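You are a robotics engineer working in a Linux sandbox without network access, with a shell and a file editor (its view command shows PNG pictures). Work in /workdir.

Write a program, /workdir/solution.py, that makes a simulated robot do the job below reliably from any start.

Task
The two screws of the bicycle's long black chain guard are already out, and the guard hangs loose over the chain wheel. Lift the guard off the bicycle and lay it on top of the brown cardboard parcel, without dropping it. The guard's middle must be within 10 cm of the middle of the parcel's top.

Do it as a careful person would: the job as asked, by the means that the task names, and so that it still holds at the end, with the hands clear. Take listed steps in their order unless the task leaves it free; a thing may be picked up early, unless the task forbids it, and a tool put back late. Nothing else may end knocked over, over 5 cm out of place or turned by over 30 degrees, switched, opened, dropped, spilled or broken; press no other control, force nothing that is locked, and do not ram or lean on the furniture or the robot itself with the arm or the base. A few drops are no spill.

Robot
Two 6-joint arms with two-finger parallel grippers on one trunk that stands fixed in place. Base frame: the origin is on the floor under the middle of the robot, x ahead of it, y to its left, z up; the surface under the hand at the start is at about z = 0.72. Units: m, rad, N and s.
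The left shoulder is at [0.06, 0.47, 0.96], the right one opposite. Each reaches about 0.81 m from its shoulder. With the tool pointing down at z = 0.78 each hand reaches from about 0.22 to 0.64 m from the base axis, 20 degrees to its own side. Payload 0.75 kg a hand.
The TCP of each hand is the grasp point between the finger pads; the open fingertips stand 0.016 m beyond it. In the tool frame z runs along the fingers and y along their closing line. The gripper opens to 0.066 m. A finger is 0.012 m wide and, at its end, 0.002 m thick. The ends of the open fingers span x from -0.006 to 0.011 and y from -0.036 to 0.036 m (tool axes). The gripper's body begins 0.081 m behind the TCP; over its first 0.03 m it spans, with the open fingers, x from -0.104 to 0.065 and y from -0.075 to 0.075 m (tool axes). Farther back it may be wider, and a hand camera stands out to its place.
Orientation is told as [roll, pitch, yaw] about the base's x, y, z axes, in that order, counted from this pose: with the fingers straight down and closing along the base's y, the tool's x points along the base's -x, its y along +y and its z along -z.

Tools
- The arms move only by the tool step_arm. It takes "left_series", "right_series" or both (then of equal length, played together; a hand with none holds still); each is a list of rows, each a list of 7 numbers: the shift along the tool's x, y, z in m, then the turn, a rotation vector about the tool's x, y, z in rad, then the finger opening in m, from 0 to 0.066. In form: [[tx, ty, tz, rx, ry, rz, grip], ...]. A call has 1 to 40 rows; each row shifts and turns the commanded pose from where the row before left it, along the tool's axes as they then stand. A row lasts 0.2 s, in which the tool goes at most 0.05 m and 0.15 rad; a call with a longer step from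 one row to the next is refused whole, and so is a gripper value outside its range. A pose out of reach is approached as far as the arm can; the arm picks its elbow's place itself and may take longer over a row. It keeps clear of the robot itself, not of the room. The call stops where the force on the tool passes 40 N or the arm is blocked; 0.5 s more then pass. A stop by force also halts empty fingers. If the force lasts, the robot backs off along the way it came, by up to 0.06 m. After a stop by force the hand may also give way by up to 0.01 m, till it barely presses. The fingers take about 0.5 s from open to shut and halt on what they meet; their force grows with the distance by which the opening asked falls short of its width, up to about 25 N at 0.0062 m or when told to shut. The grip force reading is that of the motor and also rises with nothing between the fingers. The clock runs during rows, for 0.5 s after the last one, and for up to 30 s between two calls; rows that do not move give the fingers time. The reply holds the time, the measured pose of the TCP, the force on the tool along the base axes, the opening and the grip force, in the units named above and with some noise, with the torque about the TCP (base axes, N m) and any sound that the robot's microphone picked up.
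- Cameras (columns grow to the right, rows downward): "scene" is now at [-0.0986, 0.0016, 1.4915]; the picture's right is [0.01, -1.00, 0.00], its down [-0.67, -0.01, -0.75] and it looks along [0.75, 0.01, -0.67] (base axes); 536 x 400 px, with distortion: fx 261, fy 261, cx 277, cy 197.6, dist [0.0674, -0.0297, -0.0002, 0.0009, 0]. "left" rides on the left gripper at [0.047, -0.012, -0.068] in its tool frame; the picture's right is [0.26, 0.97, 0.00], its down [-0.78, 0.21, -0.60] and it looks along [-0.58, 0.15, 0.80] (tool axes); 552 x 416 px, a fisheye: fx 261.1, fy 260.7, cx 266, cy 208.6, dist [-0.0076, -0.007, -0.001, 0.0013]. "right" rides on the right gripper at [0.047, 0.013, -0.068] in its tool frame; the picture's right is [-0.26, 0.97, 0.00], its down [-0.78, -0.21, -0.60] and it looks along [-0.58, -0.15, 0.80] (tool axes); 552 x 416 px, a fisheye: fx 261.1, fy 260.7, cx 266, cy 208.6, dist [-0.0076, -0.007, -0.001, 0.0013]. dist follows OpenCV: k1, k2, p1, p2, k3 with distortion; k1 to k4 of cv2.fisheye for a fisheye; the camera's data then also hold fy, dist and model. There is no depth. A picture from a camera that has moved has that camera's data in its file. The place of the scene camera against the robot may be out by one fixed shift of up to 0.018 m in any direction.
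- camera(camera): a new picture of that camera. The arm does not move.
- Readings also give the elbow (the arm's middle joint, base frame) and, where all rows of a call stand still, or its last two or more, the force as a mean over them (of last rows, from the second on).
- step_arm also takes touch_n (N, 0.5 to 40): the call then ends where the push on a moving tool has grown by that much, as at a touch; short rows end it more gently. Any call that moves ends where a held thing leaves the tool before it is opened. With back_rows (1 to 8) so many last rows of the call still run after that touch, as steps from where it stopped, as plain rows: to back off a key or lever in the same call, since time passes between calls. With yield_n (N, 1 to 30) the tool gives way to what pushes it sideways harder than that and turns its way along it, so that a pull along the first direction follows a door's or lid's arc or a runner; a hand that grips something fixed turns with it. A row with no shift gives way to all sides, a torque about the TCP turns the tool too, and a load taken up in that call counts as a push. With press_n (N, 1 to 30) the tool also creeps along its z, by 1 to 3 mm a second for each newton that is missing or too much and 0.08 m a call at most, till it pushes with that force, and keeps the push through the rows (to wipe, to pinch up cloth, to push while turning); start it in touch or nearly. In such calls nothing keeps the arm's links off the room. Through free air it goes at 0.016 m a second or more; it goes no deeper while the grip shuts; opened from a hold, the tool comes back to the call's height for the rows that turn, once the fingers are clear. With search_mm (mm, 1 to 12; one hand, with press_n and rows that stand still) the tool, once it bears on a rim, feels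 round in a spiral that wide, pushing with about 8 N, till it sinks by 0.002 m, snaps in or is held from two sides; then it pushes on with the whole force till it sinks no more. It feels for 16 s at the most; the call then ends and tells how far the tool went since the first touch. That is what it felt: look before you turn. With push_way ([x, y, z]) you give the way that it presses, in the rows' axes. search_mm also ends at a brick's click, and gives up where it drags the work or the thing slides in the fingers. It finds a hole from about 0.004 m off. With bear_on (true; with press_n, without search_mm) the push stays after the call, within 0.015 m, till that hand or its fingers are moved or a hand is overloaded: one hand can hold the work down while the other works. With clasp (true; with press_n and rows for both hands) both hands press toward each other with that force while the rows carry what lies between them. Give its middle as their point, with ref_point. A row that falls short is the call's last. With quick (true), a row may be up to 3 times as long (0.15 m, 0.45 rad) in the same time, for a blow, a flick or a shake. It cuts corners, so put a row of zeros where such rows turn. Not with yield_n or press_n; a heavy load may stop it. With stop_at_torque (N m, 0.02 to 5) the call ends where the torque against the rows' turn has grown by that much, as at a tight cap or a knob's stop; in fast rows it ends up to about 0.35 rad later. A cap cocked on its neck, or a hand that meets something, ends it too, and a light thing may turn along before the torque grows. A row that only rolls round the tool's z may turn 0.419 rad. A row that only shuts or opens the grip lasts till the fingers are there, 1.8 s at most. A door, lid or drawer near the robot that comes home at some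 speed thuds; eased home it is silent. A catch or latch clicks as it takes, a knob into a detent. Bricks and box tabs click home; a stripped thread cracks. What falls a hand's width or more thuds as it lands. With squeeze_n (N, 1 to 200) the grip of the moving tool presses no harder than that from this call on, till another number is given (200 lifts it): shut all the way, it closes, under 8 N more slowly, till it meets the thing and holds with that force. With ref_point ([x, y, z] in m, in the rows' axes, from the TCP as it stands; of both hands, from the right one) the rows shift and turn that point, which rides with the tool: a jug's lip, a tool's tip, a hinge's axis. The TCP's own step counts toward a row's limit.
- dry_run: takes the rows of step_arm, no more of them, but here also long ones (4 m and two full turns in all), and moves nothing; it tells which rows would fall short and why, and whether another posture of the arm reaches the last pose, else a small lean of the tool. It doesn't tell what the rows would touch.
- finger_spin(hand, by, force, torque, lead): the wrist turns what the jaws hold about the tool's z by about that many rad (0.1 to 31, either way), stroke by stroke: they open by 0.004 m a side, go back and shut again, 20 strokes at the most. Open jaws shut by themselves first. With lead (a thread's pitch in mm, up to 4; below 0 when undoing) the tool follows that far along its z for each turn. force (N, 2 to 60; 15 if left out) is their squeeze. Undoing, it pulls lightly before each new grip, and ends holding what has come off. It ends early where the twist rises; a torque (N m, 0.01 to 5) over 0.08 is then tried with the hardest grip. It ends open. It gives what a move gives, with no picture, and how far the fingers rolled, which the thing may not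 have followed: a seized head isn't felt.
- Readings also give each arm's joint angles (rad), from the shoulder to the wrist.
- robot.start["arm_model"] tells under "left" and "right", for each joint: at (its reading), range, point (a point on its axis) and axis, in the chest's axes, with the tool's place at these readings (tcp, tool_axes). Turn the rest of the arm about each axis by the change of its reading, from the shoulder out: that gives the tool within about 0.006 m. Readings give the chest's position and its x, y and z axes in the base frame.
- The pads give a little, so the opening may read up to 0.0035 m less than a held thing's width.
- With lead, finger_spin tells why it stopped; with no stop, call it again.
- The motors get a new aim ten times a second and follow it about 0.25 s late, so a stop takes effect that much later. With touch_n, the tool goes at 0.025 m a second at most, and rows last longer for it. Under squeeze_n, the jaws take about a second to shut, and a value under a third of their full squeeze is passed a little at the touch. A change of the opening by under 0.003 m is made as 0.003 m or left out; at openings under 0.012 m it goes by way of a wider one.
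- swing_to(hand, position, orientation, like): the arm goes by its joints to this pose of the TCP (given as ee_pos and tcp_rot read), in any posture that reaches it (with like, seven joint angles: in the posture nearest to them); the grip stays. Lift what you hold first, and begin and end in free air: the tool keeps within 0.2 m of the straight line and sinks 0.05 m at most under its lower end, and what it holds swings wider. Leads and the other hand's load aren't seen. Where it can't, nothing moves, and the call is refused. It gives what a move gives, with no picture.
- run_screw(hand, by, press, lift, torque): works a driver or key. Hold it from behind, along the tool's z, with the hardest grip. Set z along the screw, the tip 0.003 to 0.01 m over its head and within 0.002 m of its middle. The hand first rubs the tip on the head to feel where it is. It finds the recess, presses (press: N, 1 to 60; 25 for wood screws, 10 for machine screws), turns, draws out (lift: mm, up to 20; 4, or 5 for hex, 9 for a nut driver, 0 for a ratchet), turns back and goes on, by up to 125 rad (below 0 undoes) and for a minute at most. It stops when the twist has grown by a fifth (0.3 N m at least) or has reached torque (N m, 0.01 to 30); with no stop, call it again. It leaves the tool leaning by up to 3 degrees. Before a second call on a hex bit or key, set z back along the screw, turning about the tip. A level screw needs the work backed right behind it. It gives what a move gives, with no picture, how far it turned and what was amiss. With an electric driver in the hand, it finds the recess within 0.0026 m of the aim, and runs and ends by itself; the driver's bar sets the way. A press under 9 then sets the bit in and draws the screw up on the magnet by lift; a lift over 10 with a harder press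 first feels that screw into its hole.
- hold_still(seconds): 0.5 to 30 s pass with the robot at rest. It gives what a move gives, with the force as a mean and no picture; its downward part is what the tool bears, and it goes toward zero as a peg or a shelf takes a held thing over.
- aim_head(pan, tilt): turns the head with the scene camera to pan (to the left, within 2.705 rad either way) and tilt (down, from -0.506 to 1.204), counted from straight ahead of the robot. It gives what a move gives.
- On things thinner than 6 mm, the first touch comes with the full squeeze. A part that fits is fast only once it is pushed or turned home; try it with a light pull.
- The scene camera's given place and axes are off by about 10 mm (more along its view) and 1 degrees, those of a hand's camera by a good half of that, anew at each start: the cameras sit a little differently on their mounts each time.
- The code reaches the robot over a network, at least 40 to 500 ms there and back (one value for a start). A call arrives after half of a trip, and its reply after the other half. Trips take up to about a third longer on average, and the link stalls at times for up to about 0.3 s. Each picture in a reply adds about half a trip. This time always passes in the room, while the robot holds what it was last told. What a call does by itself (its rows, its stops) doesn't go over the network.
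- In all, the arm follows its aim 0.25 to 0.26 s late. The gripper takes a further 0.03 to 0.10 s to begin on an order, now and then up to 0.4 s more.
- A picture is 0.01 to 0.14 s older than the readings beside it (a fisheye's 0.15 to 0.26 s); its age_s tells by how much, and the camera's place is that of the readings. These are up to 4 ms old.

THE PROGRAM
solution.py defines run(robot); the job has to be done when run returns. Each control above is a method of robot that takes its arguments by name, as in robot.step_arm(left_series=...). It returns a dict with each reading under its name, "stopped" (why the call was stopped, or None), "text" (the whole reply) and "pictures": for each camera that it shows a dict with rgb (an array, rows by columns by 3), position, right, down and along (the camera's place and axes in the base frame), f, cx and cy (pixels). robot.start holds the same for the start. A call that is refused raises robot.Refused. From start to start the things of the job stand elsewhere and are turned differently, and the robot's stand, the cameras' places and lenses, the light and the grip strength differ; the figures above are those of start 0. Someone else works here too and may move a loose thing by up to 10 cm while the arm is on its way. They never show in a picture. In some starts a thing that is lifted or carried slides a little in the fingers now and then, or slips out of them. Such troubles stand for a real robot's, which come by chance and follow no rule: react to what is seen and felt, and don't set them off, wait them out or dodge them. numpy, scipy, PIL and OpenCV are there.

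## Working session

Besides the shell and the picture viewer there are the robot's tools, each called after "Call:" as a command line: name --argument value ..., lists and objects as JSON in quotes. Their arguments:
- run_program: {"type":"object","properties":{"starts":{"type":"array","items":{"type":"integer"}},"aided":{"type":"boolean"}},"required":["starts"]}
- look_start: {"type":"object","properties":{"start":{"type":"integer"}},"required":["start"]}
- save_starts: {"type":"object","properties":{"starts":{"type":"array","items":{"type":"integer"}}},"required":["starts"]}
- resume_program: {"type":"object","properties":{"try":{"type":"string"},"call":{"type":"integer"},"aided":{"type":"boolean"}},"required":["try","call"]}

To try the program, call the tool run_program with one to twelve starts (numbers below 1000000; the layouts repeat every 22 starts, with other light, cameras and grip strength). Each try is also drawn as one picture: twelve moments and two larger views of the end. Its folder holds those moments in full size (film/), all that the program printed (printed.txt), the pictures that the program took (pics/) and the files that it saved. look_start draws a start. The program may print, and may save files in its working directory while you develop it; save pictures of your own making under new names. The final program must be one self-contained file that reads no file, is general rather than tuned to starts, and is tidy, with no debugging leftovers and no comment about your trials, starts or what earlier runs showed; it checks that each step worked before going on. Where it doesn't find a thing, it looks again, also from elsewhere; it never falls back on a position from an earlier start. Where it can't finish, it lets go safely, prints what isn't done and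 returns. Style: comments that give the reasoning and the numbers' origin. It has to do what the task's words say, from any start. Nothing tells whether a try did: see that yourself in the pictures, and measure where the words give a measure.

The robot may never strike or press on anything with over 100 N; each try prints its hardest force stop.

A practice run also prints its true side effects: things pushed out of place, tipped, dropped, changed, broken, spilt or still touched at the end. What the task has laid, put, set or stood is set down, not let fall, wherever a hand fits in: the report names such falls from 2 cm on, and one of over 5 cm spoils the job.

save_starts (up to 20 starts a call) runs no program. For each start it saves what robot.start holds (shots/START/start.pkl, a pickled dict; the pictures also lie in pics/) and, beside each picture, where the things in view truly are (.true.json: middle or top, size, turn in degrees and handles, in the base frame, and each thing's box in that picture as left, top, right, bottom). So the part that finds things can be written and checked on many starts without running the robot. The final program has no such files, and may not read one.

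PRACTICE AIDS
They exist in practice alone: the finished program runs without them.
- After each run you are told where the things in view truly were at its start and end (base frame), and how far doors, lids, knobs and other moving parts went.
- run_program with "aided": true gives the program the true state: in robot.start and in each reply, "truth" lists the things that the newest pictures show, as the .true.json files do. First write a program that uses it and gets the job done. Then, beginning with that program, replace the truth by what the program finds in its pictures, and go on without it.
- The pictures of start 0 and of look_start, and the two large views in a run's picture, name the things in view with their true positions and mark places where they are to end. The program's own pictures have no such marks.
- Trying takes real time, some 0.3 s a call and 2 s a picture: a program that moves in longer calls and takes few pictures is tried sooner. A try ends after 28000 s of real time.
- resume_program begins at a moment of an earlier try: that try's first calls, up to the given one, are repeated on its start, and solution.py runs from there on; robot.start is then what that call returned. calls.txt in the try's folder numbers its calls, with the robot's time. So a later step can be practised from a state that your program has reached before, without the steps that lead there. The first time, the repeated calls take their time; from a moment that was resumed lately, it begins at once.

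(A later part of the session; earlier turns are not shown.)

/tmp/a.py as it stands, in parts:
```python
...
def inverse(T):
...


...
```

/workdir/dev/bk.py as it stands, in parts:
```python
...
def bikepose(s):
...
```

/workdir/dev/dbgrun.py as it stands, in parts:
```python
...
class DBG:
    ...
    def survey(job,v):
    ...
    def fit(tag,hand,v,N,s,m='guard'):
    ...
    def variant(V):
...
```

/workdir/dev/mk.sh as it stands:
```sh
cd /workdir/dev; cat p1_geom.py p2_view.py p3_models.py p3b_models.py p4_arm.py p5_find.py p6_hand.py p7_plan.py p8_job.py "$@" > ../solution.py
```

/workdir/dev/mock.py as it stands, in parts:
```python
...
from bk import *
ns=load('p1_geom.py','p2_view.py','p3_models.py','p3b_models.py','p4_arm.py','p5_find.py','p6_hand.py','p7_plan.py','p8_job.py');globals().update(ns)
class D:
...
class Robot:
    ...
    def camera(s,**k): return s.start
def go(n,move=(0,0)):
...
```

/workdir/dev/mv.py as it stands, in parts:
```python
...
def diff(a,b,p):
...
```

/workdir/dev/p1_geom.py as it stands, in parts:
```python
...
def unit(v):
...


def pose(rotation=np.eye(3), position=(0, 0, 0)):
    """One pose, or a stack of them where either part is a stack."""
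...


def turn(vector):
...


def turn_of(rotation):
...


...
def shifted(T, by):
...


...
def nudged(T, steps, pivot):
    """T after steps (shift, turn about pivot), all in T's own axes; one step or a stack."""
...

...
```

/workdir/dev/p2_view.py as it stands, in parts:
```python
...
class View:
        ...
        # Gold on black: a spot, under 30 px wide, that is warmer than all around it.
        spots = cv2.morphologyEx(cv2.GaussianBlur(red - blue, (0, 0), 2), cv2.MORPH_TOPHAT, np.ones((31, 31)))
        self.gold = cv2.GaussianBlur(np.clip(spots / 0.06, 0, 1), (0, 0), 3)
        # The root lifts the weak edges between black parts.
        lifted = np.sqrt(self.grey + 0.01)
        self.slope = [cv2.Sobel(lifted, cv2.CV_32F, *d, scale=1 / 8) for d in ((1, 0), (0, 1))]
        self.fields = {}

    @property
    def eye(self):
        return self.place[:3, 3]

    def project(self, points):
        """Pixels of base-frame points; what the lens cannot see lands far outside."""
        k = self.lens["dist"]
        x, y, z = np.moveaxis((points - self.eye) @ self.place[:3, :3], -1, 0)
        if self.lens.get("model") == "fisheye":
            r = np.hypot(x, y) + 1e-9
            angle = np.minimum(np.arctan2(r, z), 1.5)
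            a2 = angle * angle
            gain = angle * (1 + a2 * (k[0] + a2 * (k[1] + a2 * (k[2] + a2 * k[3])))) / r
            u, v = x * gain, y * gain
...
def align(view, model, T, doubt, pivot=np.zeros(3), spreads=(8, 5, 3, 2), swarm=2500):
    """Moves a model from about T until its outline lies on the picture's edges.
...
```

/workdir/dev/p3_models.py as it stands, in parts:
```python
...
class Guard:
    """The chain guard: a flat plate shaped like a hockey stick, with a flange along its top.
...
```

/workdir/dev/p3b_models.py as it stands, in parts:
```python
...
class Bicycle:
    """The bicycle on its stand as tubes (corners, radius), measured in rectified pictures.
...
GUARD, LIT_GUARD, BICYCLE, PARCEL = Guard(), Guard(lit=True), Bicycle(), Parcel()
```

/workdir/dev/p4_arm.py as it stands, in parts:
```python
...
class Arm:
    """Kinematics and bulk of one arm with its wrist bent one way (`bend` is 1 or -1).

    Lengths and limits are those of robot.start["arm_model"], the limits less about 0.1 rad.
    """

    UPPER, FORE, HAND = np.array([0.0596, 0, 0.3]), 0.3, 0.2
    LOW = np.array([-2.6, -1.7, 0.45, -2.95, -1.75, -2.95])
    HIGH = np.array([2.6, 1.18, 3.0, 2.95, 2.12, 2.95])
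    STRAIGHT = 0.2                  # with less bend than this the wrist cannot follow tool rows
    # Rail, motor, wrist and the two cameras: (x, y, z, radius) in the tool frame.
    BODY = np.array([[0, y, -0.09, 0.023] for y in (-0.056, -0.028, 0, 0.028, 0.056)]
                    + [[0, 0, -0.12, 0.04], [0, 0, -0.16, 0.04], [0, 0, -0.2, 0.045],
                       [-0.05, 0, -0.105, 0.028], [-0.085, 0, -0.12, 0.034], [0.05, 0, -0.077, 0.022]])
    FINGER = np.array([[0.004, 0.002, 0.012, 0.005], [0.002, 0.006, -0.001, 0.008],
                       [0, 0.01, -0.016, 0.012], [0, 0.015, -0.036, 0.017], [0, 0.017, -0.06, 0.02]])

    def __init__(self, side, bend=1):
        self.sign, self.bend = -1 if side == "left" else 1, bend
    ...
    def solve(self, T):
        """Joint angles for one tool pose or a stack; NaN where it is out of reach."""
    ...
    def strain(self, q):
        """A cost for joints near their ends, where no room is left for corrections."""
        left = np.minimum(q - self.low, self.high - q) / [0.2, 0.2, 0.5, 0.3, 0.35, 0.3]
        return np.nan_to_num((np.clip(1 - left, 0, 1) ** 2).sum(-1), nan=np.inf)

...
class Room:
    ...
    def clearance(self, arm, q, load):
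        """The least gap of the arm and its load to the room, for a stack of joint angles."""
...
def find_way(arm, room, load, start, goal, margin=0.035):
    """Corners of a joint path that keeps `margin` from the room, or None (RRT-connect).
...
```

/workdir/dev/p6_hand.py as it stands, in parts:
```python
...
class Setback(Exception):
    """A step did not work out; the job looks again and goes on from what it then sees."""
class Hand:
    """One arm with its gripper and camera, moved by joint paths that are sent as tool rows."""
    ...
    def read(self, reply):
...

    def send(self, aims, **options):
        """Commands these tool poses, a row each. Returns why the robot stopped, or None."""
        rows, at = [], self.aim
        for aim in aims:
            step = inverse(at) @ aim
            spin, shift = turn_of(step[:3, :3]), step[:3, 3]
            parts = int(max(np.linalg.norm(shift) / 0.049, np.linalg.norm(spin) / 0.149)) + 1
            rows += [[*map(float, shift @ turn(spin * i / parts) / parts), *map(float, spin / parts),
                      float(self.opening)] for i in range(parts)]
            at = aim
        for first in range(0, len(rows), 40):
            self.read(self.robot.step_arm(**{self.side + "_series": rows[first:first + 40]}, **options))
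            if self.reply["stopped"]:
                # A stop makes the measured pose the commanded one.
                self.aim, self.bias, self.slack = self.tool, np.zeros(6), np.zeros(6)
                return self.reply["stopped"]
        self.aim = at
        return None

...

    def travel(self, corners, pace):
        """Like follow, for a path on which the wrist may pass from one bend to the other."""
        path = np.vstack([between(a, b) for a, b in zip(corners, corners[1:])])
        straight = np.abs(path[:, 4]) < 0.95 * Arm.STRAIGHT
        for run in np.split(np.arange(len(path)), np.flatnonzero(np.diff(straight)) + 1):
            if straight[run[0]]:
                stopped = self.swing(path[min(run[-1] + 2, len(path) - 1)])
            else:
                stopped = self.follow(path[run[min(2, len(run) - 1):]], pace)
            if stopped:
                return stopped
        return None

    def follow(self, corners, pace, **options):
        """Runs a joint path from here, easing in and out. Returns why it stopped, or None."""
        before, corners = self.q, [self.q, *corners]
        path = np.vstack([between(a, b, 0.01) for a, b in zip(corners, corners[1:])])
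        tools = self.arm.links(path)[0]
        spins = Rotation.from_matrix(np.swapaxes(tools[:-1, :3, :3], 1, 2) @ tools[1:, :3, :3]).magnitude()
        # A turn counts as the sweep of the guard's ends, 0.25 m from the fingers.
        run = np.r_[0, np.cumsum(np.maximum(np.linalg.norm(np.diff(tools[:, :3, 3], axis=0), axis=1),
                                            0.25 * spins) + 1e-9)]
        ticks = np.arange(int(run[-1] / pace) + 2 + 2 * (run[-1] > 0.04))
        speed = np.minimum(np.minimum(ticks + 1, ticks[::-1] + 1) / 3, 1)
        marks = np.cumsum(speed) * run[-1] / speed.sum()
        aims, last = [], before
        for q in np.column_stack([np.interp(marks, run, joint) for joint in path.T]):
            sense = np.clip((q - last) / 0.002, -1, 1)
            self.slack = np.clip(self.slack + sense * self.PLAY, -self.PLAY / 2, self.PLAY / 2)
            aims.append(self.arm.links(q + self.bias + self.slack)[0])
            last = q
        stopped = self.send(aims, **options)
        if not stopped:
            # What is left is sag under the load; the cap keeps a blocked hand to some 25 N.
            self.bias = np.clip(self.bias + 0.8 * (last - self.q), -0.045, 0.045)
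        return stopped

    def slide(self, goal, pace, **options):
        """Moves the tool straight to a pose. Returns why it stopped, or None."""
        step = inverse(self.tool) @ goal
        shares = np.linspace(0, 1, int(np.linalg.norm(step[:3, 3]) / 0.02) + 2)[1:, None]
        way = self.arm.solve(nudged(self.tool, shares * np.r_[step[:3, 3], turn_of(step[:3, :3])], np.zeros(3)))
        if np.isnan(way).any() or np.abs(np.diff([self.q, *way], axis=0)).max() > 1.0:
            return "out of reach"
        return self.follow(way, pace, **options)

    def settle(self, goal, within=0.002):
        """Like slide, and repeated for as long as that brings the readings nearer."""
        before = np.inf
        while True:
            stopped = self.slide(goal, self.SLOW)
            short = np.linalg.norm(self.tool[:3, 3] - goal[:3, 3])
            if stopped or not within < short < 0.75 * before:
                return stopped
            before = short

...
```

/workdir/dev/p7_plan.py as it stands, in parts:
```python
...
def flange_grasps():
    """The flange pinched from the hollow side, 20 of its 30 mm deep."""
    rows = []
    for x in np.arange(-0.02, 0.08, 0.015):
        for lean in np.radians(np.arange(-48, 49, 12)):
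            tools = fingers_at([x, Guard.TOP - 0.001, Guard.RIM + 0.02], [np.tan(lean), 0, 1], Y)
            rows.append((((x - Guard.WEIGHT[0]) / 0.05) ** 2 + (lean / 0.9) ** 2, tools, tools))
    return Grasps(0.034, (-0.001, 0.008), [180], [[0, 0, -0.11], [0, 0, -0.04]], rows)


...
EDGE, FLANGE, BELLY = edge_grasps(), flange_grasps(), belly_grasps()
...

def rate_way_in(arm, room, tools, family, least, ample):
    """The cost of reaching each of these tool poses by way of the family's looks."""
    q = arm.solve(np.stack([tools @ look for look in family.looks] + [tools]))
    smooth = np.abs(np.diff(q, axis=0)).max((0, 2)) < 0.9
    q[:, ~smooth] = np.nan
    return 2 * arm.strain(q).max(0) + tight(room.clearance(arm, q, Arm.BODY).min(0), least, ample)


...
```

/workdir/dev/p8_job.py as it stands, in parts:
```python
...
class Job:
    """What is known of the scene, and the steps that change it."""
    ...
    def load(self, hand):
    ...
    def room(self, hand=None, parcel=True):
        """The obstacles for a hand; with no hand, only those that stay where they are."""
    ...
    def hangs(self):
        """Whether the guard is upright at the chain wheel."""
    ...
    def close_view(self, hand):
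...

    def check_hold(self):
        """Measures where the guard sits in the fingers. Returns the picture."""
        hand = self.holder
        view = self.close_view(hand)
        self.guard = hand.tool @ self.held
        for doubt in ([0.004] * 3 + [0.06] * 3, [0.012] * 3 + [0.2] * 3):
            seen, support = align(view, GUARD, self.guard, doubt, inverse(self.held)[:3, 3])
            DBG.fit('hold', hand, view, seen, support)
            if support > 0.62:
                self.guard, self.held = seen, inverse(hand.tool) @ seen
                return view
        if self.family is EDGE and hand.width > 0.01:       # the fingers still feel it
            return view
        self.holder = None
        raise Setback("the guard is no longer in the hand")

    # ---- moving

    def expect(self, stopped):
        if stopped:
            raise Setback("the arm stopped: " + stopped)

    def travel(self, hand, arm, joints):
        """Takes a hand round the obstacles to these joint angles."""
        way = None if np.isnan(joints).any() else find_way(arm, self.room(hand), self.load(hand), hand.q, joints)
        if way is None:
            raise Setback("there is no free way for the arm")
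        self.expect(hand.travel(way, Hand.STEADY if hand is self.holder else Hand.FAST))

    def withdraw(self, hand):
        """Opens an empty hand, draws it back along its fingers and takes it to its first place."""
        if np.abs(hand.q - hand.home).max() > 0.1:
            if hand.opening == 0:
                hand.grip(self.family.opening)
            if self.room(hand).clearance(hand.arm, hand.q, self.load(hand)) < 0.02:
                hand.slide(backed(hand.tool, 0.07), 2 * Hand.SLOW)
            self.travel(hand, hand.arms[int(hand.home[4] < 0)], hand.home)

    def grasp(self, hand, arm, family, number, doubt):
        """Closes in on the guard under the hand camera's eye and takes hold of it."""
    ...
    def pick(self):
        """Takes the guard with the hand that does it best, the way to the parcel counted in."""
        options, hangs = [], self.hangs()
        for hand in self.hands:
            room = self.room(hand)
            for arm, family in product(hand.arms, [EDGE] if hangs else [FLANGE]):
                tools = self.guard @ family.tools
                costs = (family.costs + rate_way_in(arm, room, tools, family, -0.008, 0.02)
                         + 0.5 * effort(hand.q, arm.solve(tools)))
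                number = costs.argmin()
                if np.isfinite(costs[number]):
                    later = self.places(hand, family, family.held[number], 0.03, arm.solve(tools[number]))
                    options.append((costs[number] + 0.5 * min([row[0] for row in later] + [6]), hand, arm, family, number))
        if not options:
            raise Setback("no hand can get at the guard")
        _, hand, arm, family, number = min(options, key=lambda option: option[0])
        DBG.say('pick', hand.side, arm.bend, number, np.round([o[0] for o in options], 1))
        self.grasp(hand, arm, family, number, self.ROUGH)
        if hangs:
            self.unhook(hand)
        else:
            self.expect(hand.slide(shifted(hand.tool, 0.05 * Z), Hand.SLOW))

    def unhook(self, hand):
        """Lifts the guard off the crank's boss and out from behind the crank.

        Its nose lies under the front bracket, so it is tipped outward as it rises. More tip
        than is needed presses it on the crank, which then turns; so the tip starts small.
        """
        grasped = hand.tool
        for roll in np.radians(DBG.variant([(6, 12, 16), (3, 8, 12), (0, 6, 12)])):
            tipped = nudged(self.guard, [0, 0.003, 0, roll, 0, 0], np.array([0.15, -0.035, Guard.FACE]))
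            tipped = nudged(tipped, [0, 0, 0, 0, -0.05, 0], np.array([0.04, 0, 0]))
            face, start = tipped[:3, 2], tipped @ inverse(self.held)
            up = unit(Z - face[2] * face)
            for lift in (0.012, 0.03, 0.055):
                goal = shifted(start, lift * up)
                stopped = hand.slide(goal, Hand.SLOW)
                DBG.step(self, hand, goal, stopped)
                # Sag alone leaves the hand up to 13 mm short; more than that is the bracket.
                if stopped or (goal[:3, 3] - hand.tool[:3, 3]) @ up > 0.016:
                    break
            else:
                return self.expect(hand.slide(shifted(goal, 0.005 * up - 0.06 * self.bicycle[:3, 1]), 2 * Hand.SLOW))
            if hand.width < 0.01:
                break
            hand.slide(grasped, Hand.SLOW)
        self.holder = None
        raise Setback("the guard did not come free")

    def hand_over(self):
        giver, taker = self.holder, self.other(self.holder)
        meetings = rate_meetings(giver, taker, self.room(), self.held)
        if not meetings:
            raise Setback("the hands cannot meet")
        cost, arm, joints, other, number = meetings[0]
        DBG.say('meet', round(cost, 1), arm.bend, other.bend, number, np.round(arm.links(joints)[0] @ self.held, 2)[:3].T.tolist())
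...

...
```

Call:
resume_program --try "022_start45" --call 42

```text
start 45: the program ran to its end; ended at 203 s after 36 calls; force stops 8, the hardest at 40 N; side effects: chain guard is still touched; picture: runs/025_start45/film.png
truly, at the start (base frame, m): chain guard middle [0.555, 0.073, 1.022], turned -92.0 degrees; parcel middle [0.374, -0.302, 0.795], turned 119.0 degrees; stand catch middle [0.53, 0.481, 1.092], turned to -0.0 degrees (shut 0.0, open 90.0); rear sprocket middle [0.565, 0.447, 1.112], turned to -2.3 degrees (shut 0.0, open 360.0); rear wheel middle [0.612, 0.447, 1.112], turned to 0.0 degrees (shut 0.0, open 360.0); front wheel middle [0.572, -0.671, 1.063], turned to -0.6 degrees (shut 0.0, open 360.0); rear guard bracket middle [0.549, 0.187, 1.11], turned to 0.0 degrees (shut 0.0, open 0.0); front brake stirrup middle [0.589, -0.498, 1.407], slid to -0.0 (shut 0.0, open 0.004); long brake rod middle [0.589, -0.235, 1.269], slid to -0.0 (shut -0.001, open 0.005); upper bell crank middle [0.59, -0.375, 1.423], turned to -0.0 degrees (shut -3.0, open 15.0); bicycle stand middle [0.611, 0.43, 0.887], turned to -0.0 degrees (shut 0.0, open 72.0)
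truly, at the end (base frame, m): chain guard middle [0.32, -0.061, 1.247], turned 56.0 degrees; parcel middle [0.374, -0.302, 0.795], turned 119.0 degrees; bicycle middle [0.612, 0.174, 1.34], turned -90.0 degrees; long brake rod middle [0.589, -0.235, 1.269], slid to -0.0 (shut -0.001, open 0.005); front guard bracket middle [0.558, -0.15, 1.087], turned to 0.0 degrees (shut 0.0, open 0.0); lower bell crank middle [0.588, -0.116, 1.101], turned to -0.0 degrees (shut -1.0, open 5.0); pedal crank middle [0.599, -0.053, 1.058], turned to -13.1 degrees (shut 0.0, open 360.0); rear guard bracket middle [0.549, 0.187, 1.11], turned to -0.0 degrees (shut 0.0, open 0.0); front brake lever middle [0.496, -0.221, 1.609], turned to -0.0 degrees (shut 0.0, open 14.0); rear brake stirrup middle [0.609, 0.092, 1.053], slid to -0.0 (shut 0.0, open 0.004); right pedal middle [0.462, 0.054, 0.916], turned to 0.0 degrees (shut 0.0, open 360.0)
truly, parts that move: stand catch turns from 0 (shut) to 90 (open) degrees: -0 at the start, -0 to -0 on the way, -0 at the end; rear sprocket turns from 0 (shut) to 360 (open) degrees: -2.3 at the start, -2.3 to -2.3 on the way, -2.3 at the end; rear wheel turns from 0 (shut) to 360 (open) degrees: 0 at the start, 0 to 0 on the way, 0 at the end; front wheel turns from 0 (shut) to 360 (open) degrees: -0.6 at the start, -0.6 to -0.6 on the way, -0.6 at the end; rear guard bracket turns from 0 (shut) to 0 (open) degrees: 0 at the start, 0 to 0 on the way, -0 at the end; front brake stirrup slides from 0 (shut) to 4 (open) mm: -0 at the start, -0 to -0 on the way, -0 at the end; long brake rod slides from -1 (shut) to 5 (open) mm: -0 at the start, -0 to -0 on the way, -0 at the end; upper bell crank turns from -3 (shut) to 15 (open) degrees: -0 at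 the start, -0 to -0 on the way, -0 at the end
0 play0: 1.04 8/26; 1.06 28/in row 8 (21; 1.03 31/in row 6 (20; 1.04 27/29; 
0 play1: 1.04 29/23; 1.04 S21/30; 1.04 27/in row 7 (21; 1.01 39/24; 
0.05 play0: 0.77 32/37; 0.78 32/in row 7 (26; 0.78 30/35; 0.77 30/31; 
0.05 play1: 0.76 31/in row 13 24; 0.75 29/17; 0.75 10/34; 0.75 30/28;
```

```bash
cd /workdir/dev; python3 - <<'EOF'
s=open('p4_arm.py').read()
s=s.replace('''        """A cost for joints near their ends, where no room is left for corrections."""
        left = np.minimum(q - self.low, self.high - q) / [0.2, 0.2, 0.5, 0.3, 0.35, 0.3]
        return np.nan_to_num((np.clip(1 - left, 0, 1) ** 2).sum(-1), nan=np.inf)''','''        """A cost for a stretched arm, and for joints with no room left for corrections."""
        left = np.minimum(q - self.low, self.high - q) / [0.2, 0.2, 0.3, 0.3, 0.35, 0.3]
        stretch = np.maximum(self.STRETCHED - q[..., 2], 0) / 0.6
        return np.nan_to_num((np.clip(1 - left, 0, 1) ** 2).sum(-1) + stretch ** 2, nan=np.inf)''')
s=s.replace('''    # Rail, motor''','''    STRETCHED = 1.35                # with less at the elbow, friction alone can read as 40 N
    # Rail, motor''')
open('p4_arm.py','w').write(s)
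s=open('p7_plan.py').read()
s=s.replace('''def rate_way_in(arm, room, tools, family, least, ample):
    """The cost of reaching each of these tool poses by way of the family's looks."""
    q = arm.solve(np.stack([tools @ look for look in family.looks] + [tools]))
''','''def unhooking(roll):
    """Poses of the guard on its way off the bicycle, counted from where it hangs.

    Its nose lies under the front bracket. So its top is tipped outward by `roll`, about the
    line where it rests, and its nose 3 degrees outward; then it rises in its own plane until
    it is above the crank, and comes away.
    """
    tipped = nudged(np.eye(4), [0, 0.003, 0, roll, 0, 0], np.array([0.15, -0.035, Guard.FACE]))
    tipped = nudged(tipped, [0, 0, 0, 0, -0.05, 0], np.array([0.04, 0, 0]))
    vertical, away, face = Bicycle.HANGING[2, :3], -Bicycle.HANGING[1, :3], tipped[:3, 2]
    up = unit(vertical - (vertical @ face) * face)
    return shifted(tipped, np.outer([0.012, 0.03, 0.055, 0.06], up) + np.outer([0, 0, 0, 0.06], away))


def rate_way_in(arm, room, tools, family, least, ample, then=()):
    """The cost of reaching each of these tool poses by way of the family's looks, and going on."""
    q = arm.solve(np.stack([*(tools @ look for look in family.looks), tools, *then]))
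''')
open('p7_plan.py','w').write(s)
s=open('p6_hand.py').read()
a=s.index('    def slide(');b=s.index('    def settle(')
s=s[:a]+'''    def slide(self, goal, pace):
        """Moves the tool straight to a pose. Returns why it stopped, or None."""
        for _ in range(3):
            step = inverse(self.tool) @ goal
            shares = np.linspace(0, 1, int(np.linalg.norm(step[:3, 3]) / 0.02) + 2)[1:, None]
            way = self.arm.solve(nudged(self.tool, shares * np.r_[step[:3, 3], turn_of(step[:3, :3])], np.zeros(3)))
            if np.isnan(way).any() or np.abs(np.diff([self.q, *way], axis=0)).max() > 1.0:
                return "out of reach"
            stopped = self.follow(way, pace)
            if not self.dragged(stopped):
                break
            pace = self.SLOW / 2
        return stopped

    def dragged(self, stopped):
        """Whether a stop may have come from the joints' friction, not from a touch."""
        return bool(stopped) and "force" in stopped and self.q[2] < Arm.STRETCHED

'''+s[b:]
s=s.replace("def follow(self, corners, pace, **options):","def follow(self, corners, pace):").replace("stopped = self.send(aims, **options)","stopped = self.send(aims)")
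s=s.replace('''    def send(self''','''    @property
    def holds(self):
        """Whether the shut fingers have anything between them; the bare plate reads 2.7 mm."""
        return self.opening == 0 and self.width > 0.0012

    def send(self''')
open('p6_hand.py','w').write(s)
s=open('p7_plan.py').read()
s=s.replace("(-0.001, 0.008)","(0.0012, 0.008)")
open('p7_plan.py','w').write(s)
s=open('p8_job.py').read()
a=s.index('    def check_hold(');b=s.index('    # ---- moving')
s=s[:a]+'''    def check_hold(self):
        """Measures where the guard sits in the fingers. Returns the picture."""
        hand = self.holder
        view = self.close_view(hand)
        self.guard = hand.tool @ self.held
        if not hand.holds:
            self.holder = None
            raise Setback("the guard has left the hand")
        pivot = inverse(self.held)[:3, 3]
        seen, support = align(view, GUARD, self.guard, [0.004] * 3 + [0.06] * 3, pivot)
        if support < 0.65:      # it may have slid, or swung about the closing line
            fits = [align(view, GUARD, hand.tool @ pose(turn(angle * Y)) @ self.held, [0.008] * 3 + [0.12] * 3,
                          pivot, swarm=1200) for angle in np.arange(-0.9, 1, 0.3)]
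            seen, support = max(fits + [(seen, support + 0.05)], key=lambda fit: fit[1])
        DBG.fit('hold', hand, view, seen, support)
        if support > 0.6:
            self.guard, self.held = seen, inverse(hand.tool) @ seen
        return view

'''+s[b:]
a=s.index('    def travel(');b=s.index('    def withdraw(')
s=s[:a]+'''    def travel(self, hand, arm, joints):
        """Takes a hand round the obstacles to these joint angles."""
        for pace in (Hand.STEADY if hand is self.holder else Hand.FAST, 2 * Hand.SLOW, 2 * Hand.SLOW):
            way = None if np.isnan(joints).any() else find_way(arm, self.room(hand), self.load(hand), hand.q, joints)
            if way is None:
                raise Setback("there is no free way for the arm")
            stopped = hand.travel(way, pace)
            if not hand.dragged(stopped):
                break
        self.expect(stopped)

'''+s[b:]
s=s.replace('''                costs = (family.costs + rate_way_in(arm, room, tools, family, -0.008, 0.02)
''','''                out = self.guard @ unhooking(0.1)[:, None] @ inverse(family.held) if hangs else ()
                costs = (family.costs + rate_way_in(arm, room, tools, family, -0.008, 0.02, out)
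''')
a=s.index('    def unhook(');b=s.index('    def hand_over(')
s=s[:a]+'''    def unhook(self, hand):
        """Lifts the guard off the bicycle. Too much tip turns the crank, so it starts small."""
        grasped = hand.tool
        for roll in np.radians([6, 10, 14]):
            for goal in self.guard @ unhooking(roll) @ inverse(self.held):
                stopped = hand.slide(goal, Hand.SLOW)
                DBG.step(self, hand, goal, stopped)
                # Sag alone leaves the hand up to 13 mm low; more than that is the bracket.
                if stopped or goal[2, 3] - hand.tool[2, 3] > 0.017:
                    break
            else:
                return
            if not hand.holds:
                break
            hand.slide(grasped, Hand.SLOW)
        self.holder = None
        raise Setback("the guard did not come free")

'''+s[b:]
open('p8_job.py','w').write(s)
EOF
sed -i 's/rb.width=.03 if family is ns\[.EDGE.\] else .001/rb.width=.03 if family is ns["EDGE"] else .0027/' mock.py
cat > m2.py <<'EOF'
from mock import *
np.set_printoptions(precision=2,suppress=True,linewidth=200)
fw=ns['find_way']
def spy(arm,room,load,start,goal,**k):
    w=fw(arm,room,load,start,goal,**k)
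    if w is None:
        print('\n FAIL',start,goal,room.clearance(arm,np.array([start,goal]),load),'line',room.clearance(arm,np.linspace(start,goal,10),load));pickle.dump((arm.sign,arm.bend,load,start,goal,room.tree.data,room.radii,room.boxes),open(f'/tmp/f{n}.pkl','wb'))
    return w
ns['find_way']=spy
for n in map(int,sys.argv[1:]): go(n)
EOF
(python3 m2.py 0 1 2 3 4 5 6 7 8 9 10 > /tmp/m1 2>&1 &  python3 m2.py 11 12 13 14 15 16 17 18 19 20 21 > /tmp/m2 2>&1; wait); cat /tmp/m1 /tmp/m2 | sed 's/\[\[.*\], \[/[/' | cut -c1-250
```

```text
0: pick left 1 43 [1.8 2.3] | place c2.2 off0 roll30 | swing place c0.7 off0 roll30 | swing rows 250 5s
1: pick left 1 46 [5.4 6.6] | meet 1.9 1 1 3 [0.29, -0.08, 1.17]] | place c1.3 off0 roll130 | place c0.8 off0 roll130 | rows 332 8s
2: pick left 1 41 [1.7 3. ] | place c2.6 off20 roll30 | swing place c1.0 off20 roll30 | swing rows 243 4s
3: SETBACK no hand can get at the guard rows 0 2s
4: pick left 1 46 [4.8 5.5] | place c4.4 off45 roll35 | 
 FAIL [ 0.55  0.24  1.22  0.5   0.95 -1.24] [ 1.1   0.51  1.49  1.97 -0.6  -0.3 ] [0.06 0.02] line [ 0.06  0.04  0.01  0.04  0.   -0.02 -0.01 -0.02 -0.    0.02]
SETBACK there is no free way for the arm rows 108 11s
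5: SETBACK no hand can get at the guard rows 0 2s
6: pick left 1 44 [3.8 4.3] | place c2.8 off20 roll35 | swing place c1.5 off20 roll35 | swing rows 236 4s
7: pick left 1 48 [5.3] | 
 FAIL [ 0.25  0.24  2.53 -0.    0.39  0.24] [ 0.95  0.39  1.34 -1.2   0.93  0.73] [-0.02  0.06] line [-0.02 -0.05 -0.03 -0.02 -0.01 -0.02 -0.01  0.01  0.03  0.06]
SETBACK there is no free way for the arm rows 4 4s
8: pick right 1 78 [3.7 5. ] | SETBACK the parcel is out of reach rows 58 4s
9: SETBACK no hand can get at the guard rows 0 2s
10: pick left 1 42 [2.1 2.7] | place c2.8 off0 roll40 | place c2.1 off0 roll40 | rows 231 4s
11: pick left 1 43 [3.1 5.3] | place c5.0 off40 roll30 | swing place c3.6 off40 roll30 | swing rows 248 8s
12: pick left 1 20 [4.7] | place c6.2 off20 roll30 | 
 FAIL [ 0.75  0.21  1.24  0.34  0.87 -0.98] [ 1.19  0.71  1.19  1.94 -0.82 -0.18] [0.06 0.01] line [ 0.06  0.04  0.02  0.04  0.02  0.   -0.01 -0.02 -0.    0.01]
SETBACK there is no free way for the arm rows 105 9s
13: pick left 1 46 [5.2 6.1] | place c2.6 off28 roll35 | place c2.1 off28 roll35 | rows 209 3s
14: pick left 1 45 [4.1 6.6] | place c4.5 off0 roll35 | 
 FAIL [ 0.7   0.23  1.21  0.31  0.93 -1.  ] [ 1.11  0.56  1.39  2.07 -0.58 -0.39] [0.06 0.01] line [ 0.06  0.04  0.02  0.05  0.02  0.   -0.02 -0.01 -0.01  0.01]
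SETBACK there is no free way for the arm rows 106 11s
15: pick left 1 41 [2.7 3.9] | place c4.3 off20 roll35 | 
 FAIL [ 0.44 -0.06  1.51  0.21  1.12 -1.16] [ 0.96  0.33  1.76  1.91 -0.54  0.01] [0.06 0.02] line [ 0.06  0.01 -0.01  0.01 -0.    0.   -0.01 -0.01 -0.01  0.02]
SETBACK there is no free way for the arm rows 104 11s
16: pick left 1 40 [2.  3.6] | place c2.9 off28 roll40 | place c2.1 off28 roll40 | rows 226 6s
17: pick left 1 48 [ 9.9 10.3] | meet 2.0 1 1 3 [0.41, -0.06, 1.11]] | place c1.5 off0 roll140 | place c0.9 off0 roll140 | rows 350 6s
18: pick left 1 46 [5.4 5.9] | meet 1.9 1 1 3 [0.29, -0.08, 1.17]] | place c1.3 off0 roll140 | place c0.6 off0 roll140 | rows 356 8s
19: pick left 1 47 [7.2 7.7] | meet 1.9 1 1 3 [0.3, -0.1, 1.13]] | place c1.2 off0 roll140 | place c0.6 off0 roll140 | rows 349 7s
20: SETBACK no hand can get at the guard rows 0 2s
21: pick left 1 43 [2.  2.4] | place c3.1 off0 roll35 | swing place c1.4 off0 roll35 | swing rows 245 5s
```

```bash
cd /workdir/dev; head -24 ../runs/022_start31/calls.txt | tr '\n' ';'; cat > m3.py <<'EOF'
from mock import *
np.set_printoptions(precision=2,suppress=True,linewidth=200)
for n in (0,1,2,3,4,6,7,9,11,12,13,14,15,17,18,19,20):
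    G=bikepose(n)@Bicycle.HANGING;a=Arm('left');a.low[2]=.2
    qs=a.solve(G@EDGE.tools)[:,2];o=f'{n} {G[:2,3]} '
    for k in (26+15,26+19,26+23,78+15,78+19,78+23):
        T=G@EDGE.tools[k];up=unit(Z-G[2,2]*G[:3,2]);o+=f" | {qs[k]:.2f} {a.solve(shifted(T,.05*up))[2]:.2f} {a.solve(G@unhooking(.1)[2]@inverse(EDGE.held[k]))[2]:.2f}"
    print(o)
EOF
python3 m3.py
```

```text
1 0.9 s camera;2 5.5 s step_arm;3 9.4 s step_arm;4 10.6 s hold_still;5 10.8 s camera;6 13.5 s step_arm;7 14.6 s step_arm;8 15.8 s hold_still;9 16.0 s camera;10 21.6 s step_arm;11 22.7 s step_arm;12 23.8 s hold_still;13 24.0 s camera;14 26.8 s step_arm;15 27.9 s step_arm;16 29.1 s hold_still;17 29.5 s camera;18 32.4 s step_arm;19 33.6 s step_arm;20 35.3 s step_arm;21 36.4 s step_arm;22 37.5 s step_arm;23 38.6 s step_arm;24 40.3 s step_arm;0 [0.61 0.32]  | 1.53 1.43 1.05 | 1.62 1.55 1.18 | 1.69 1.63 1.27 | 1.64 1.56 1.05 | 1.73 1.66 1.18 | 1.79 1.74 1.27
1 [0.56 0.07]  | 1.05 0.91 nan | 1.30 1.21 0.88 | 1.47 1.41 1.13 | 1.16 1.04 nan | 1.38 1.29 0.88 | nan nan 1.13
2 [0.56 0.27]  | 1.66 1.56 1.24 | 1.78 1.70 1.39 | 1.86 1.80 1.50 | 1.76 1.67 1.24 | 1.87 1.79 1.39 | 1.95 1.89 1.50
3 [0.71 0.22]  | 0.68 0.48 nan | 0.92 0.82 nan | 1.05 0.99 nan | 0.90 0.79 nan | 1.08 1.01 nan | 1.18 1.14 nan
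4 [0.61 0.12]  | 1.02 0.89 nan | 1.25 1.16 0.74 | 1.40 1.34 1.00 | 1.15 1.04 nan | 1.34 1.27 0.74 | nan nan 1.00
6 [0.66 0.27]  | 1.20 1.10 0.49 | 1.33 1.26 0.78 | 1.42 1.37 0.93 | 1.34 1.26 0.49 | 1.45 1.39 0.78 | 1.52 1.48 0.93
7 [0.62 0.16]  | nan nan nan | 0.83 0.55 0.42 | 1.19 1.05 1.05 | nan nan nan | 0.79 0.50 0.42 | 1.14 1.00 1.05
9 [0.71 0.22]  | 0.68 0.48 nan | 0.92 0.82 nan | 1.05 0.99 nan | 0.90 0.79 nan | 1.08 1.01 nan | 1.18 1.14 nan
11 [0.56 0.17]  | 1.43 1.33 0.99 | 1.60 1.52 1.22 | 1.72 1.66 1.38 | 1.53 1.44 0.99 | nan 1.61 1.22 | 1.79 nan 1.38
12 [0.56 0.07]  | 1.05 0.91 nan | 1.30 1.21 0.88 | 1.47 1.41 1.13 | 1.16 1.04 nan | 1.38 1.29 0.88 | nan nan 1.13
13 [0.71 0.22]  | 0.68 0.48 nan | 0.92 0.82 nan | 1.05 0.99 nan | 0.90 0.79 nan | 1.08 1.01 nan | 1.18 1.14 nan
14 [0.56 0.07]  | 1.05 0.91 nan | 1.30 1.21 0.88 | 1.47 1.41 1.13 | 1.16 1.04 nan | 1.38 1.29 0.88 | nan nan 1.13
15 [0.56 0.27]  | 1.66 1.56 1.24 | 1.78 1.70 1.39 | 1.86 1.80 1.50 | 1.76 1.67 1.24 | 1.87 1.79 1.39 | 1.95 1.89 1.50
17 [0.66 0.17]  | 0.91 0.78 nan | 1.13 1.04 0.38 | 1.26 1.21 0.74 | 1.07 0.97 nan | 1.25 1.18 0.38 | 1.36 1.32 0.74
18 [0.66 0.17]  | 0.91 0.78 nan | 1.13 1.04 0.38 | 1.26 1.21 0.74 | 1.07 0.97 nan | 1.25 1.18 0.38 | 1.36 1.32 0.74
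19 [0.61 0.07]  | 0.74 0.52 nan | 1.06 0.96 0.28 | 1.25 1.18 0.81 | 0.90 0.75 nan | 1.16 1.07 0.28 | nan nan 0.81
20 [0.71 0.22]  | 0.68 0.48 nan | 0.92 0.82 nan | 1.05 0.99 nan | 0.90 0.79 nan | 1.08 1.01 nan | 1.18 1.14 nan
```

```bash
cd /workdir/dev; cat > e16.py <<'EOF'
def run(robot):
    job = Job(robot);job.survey();hand=job.hands[0]
    sq,out,yaw,roll=DBG.variant([(6,0,3,0),(200,.007,3,0),(6,.007,3,0),(12,.007,6,0),(200,.005,6,6)])
    g0=hand.grip;hand.grip=lambda o:g0(o,sq if o==0 else 200);DBG.fit=lambda *a:None
    job.grasp(hand,hand.arms[0],EDGE,26+20,job.ROUGH);G=job.guard;T=hand.tool;DBG.step(job,hand,T,None)
    N=nudged(G,[0,0,out,np.radians(roll),-np.radians(yaw),0],np.array([.04,.05,0]));T=N@inverse(G)@T
    up=unit(Z-G[2,2]*G[:3,2]);away=-job.bicycle[:3,1]
    for s in (.012*up,.03*up,.055*up+.005*away,.06*up+.06*away):
        goal=shifted(T,s);st=hand.slide(goal,Hand.SLOW);DBG.step(job,hand,goal,st)
        if st: robot.camera(camera='left');break
EOF
sh mk.sh dbgrun.py e16.py
```

```text
(no output)
```

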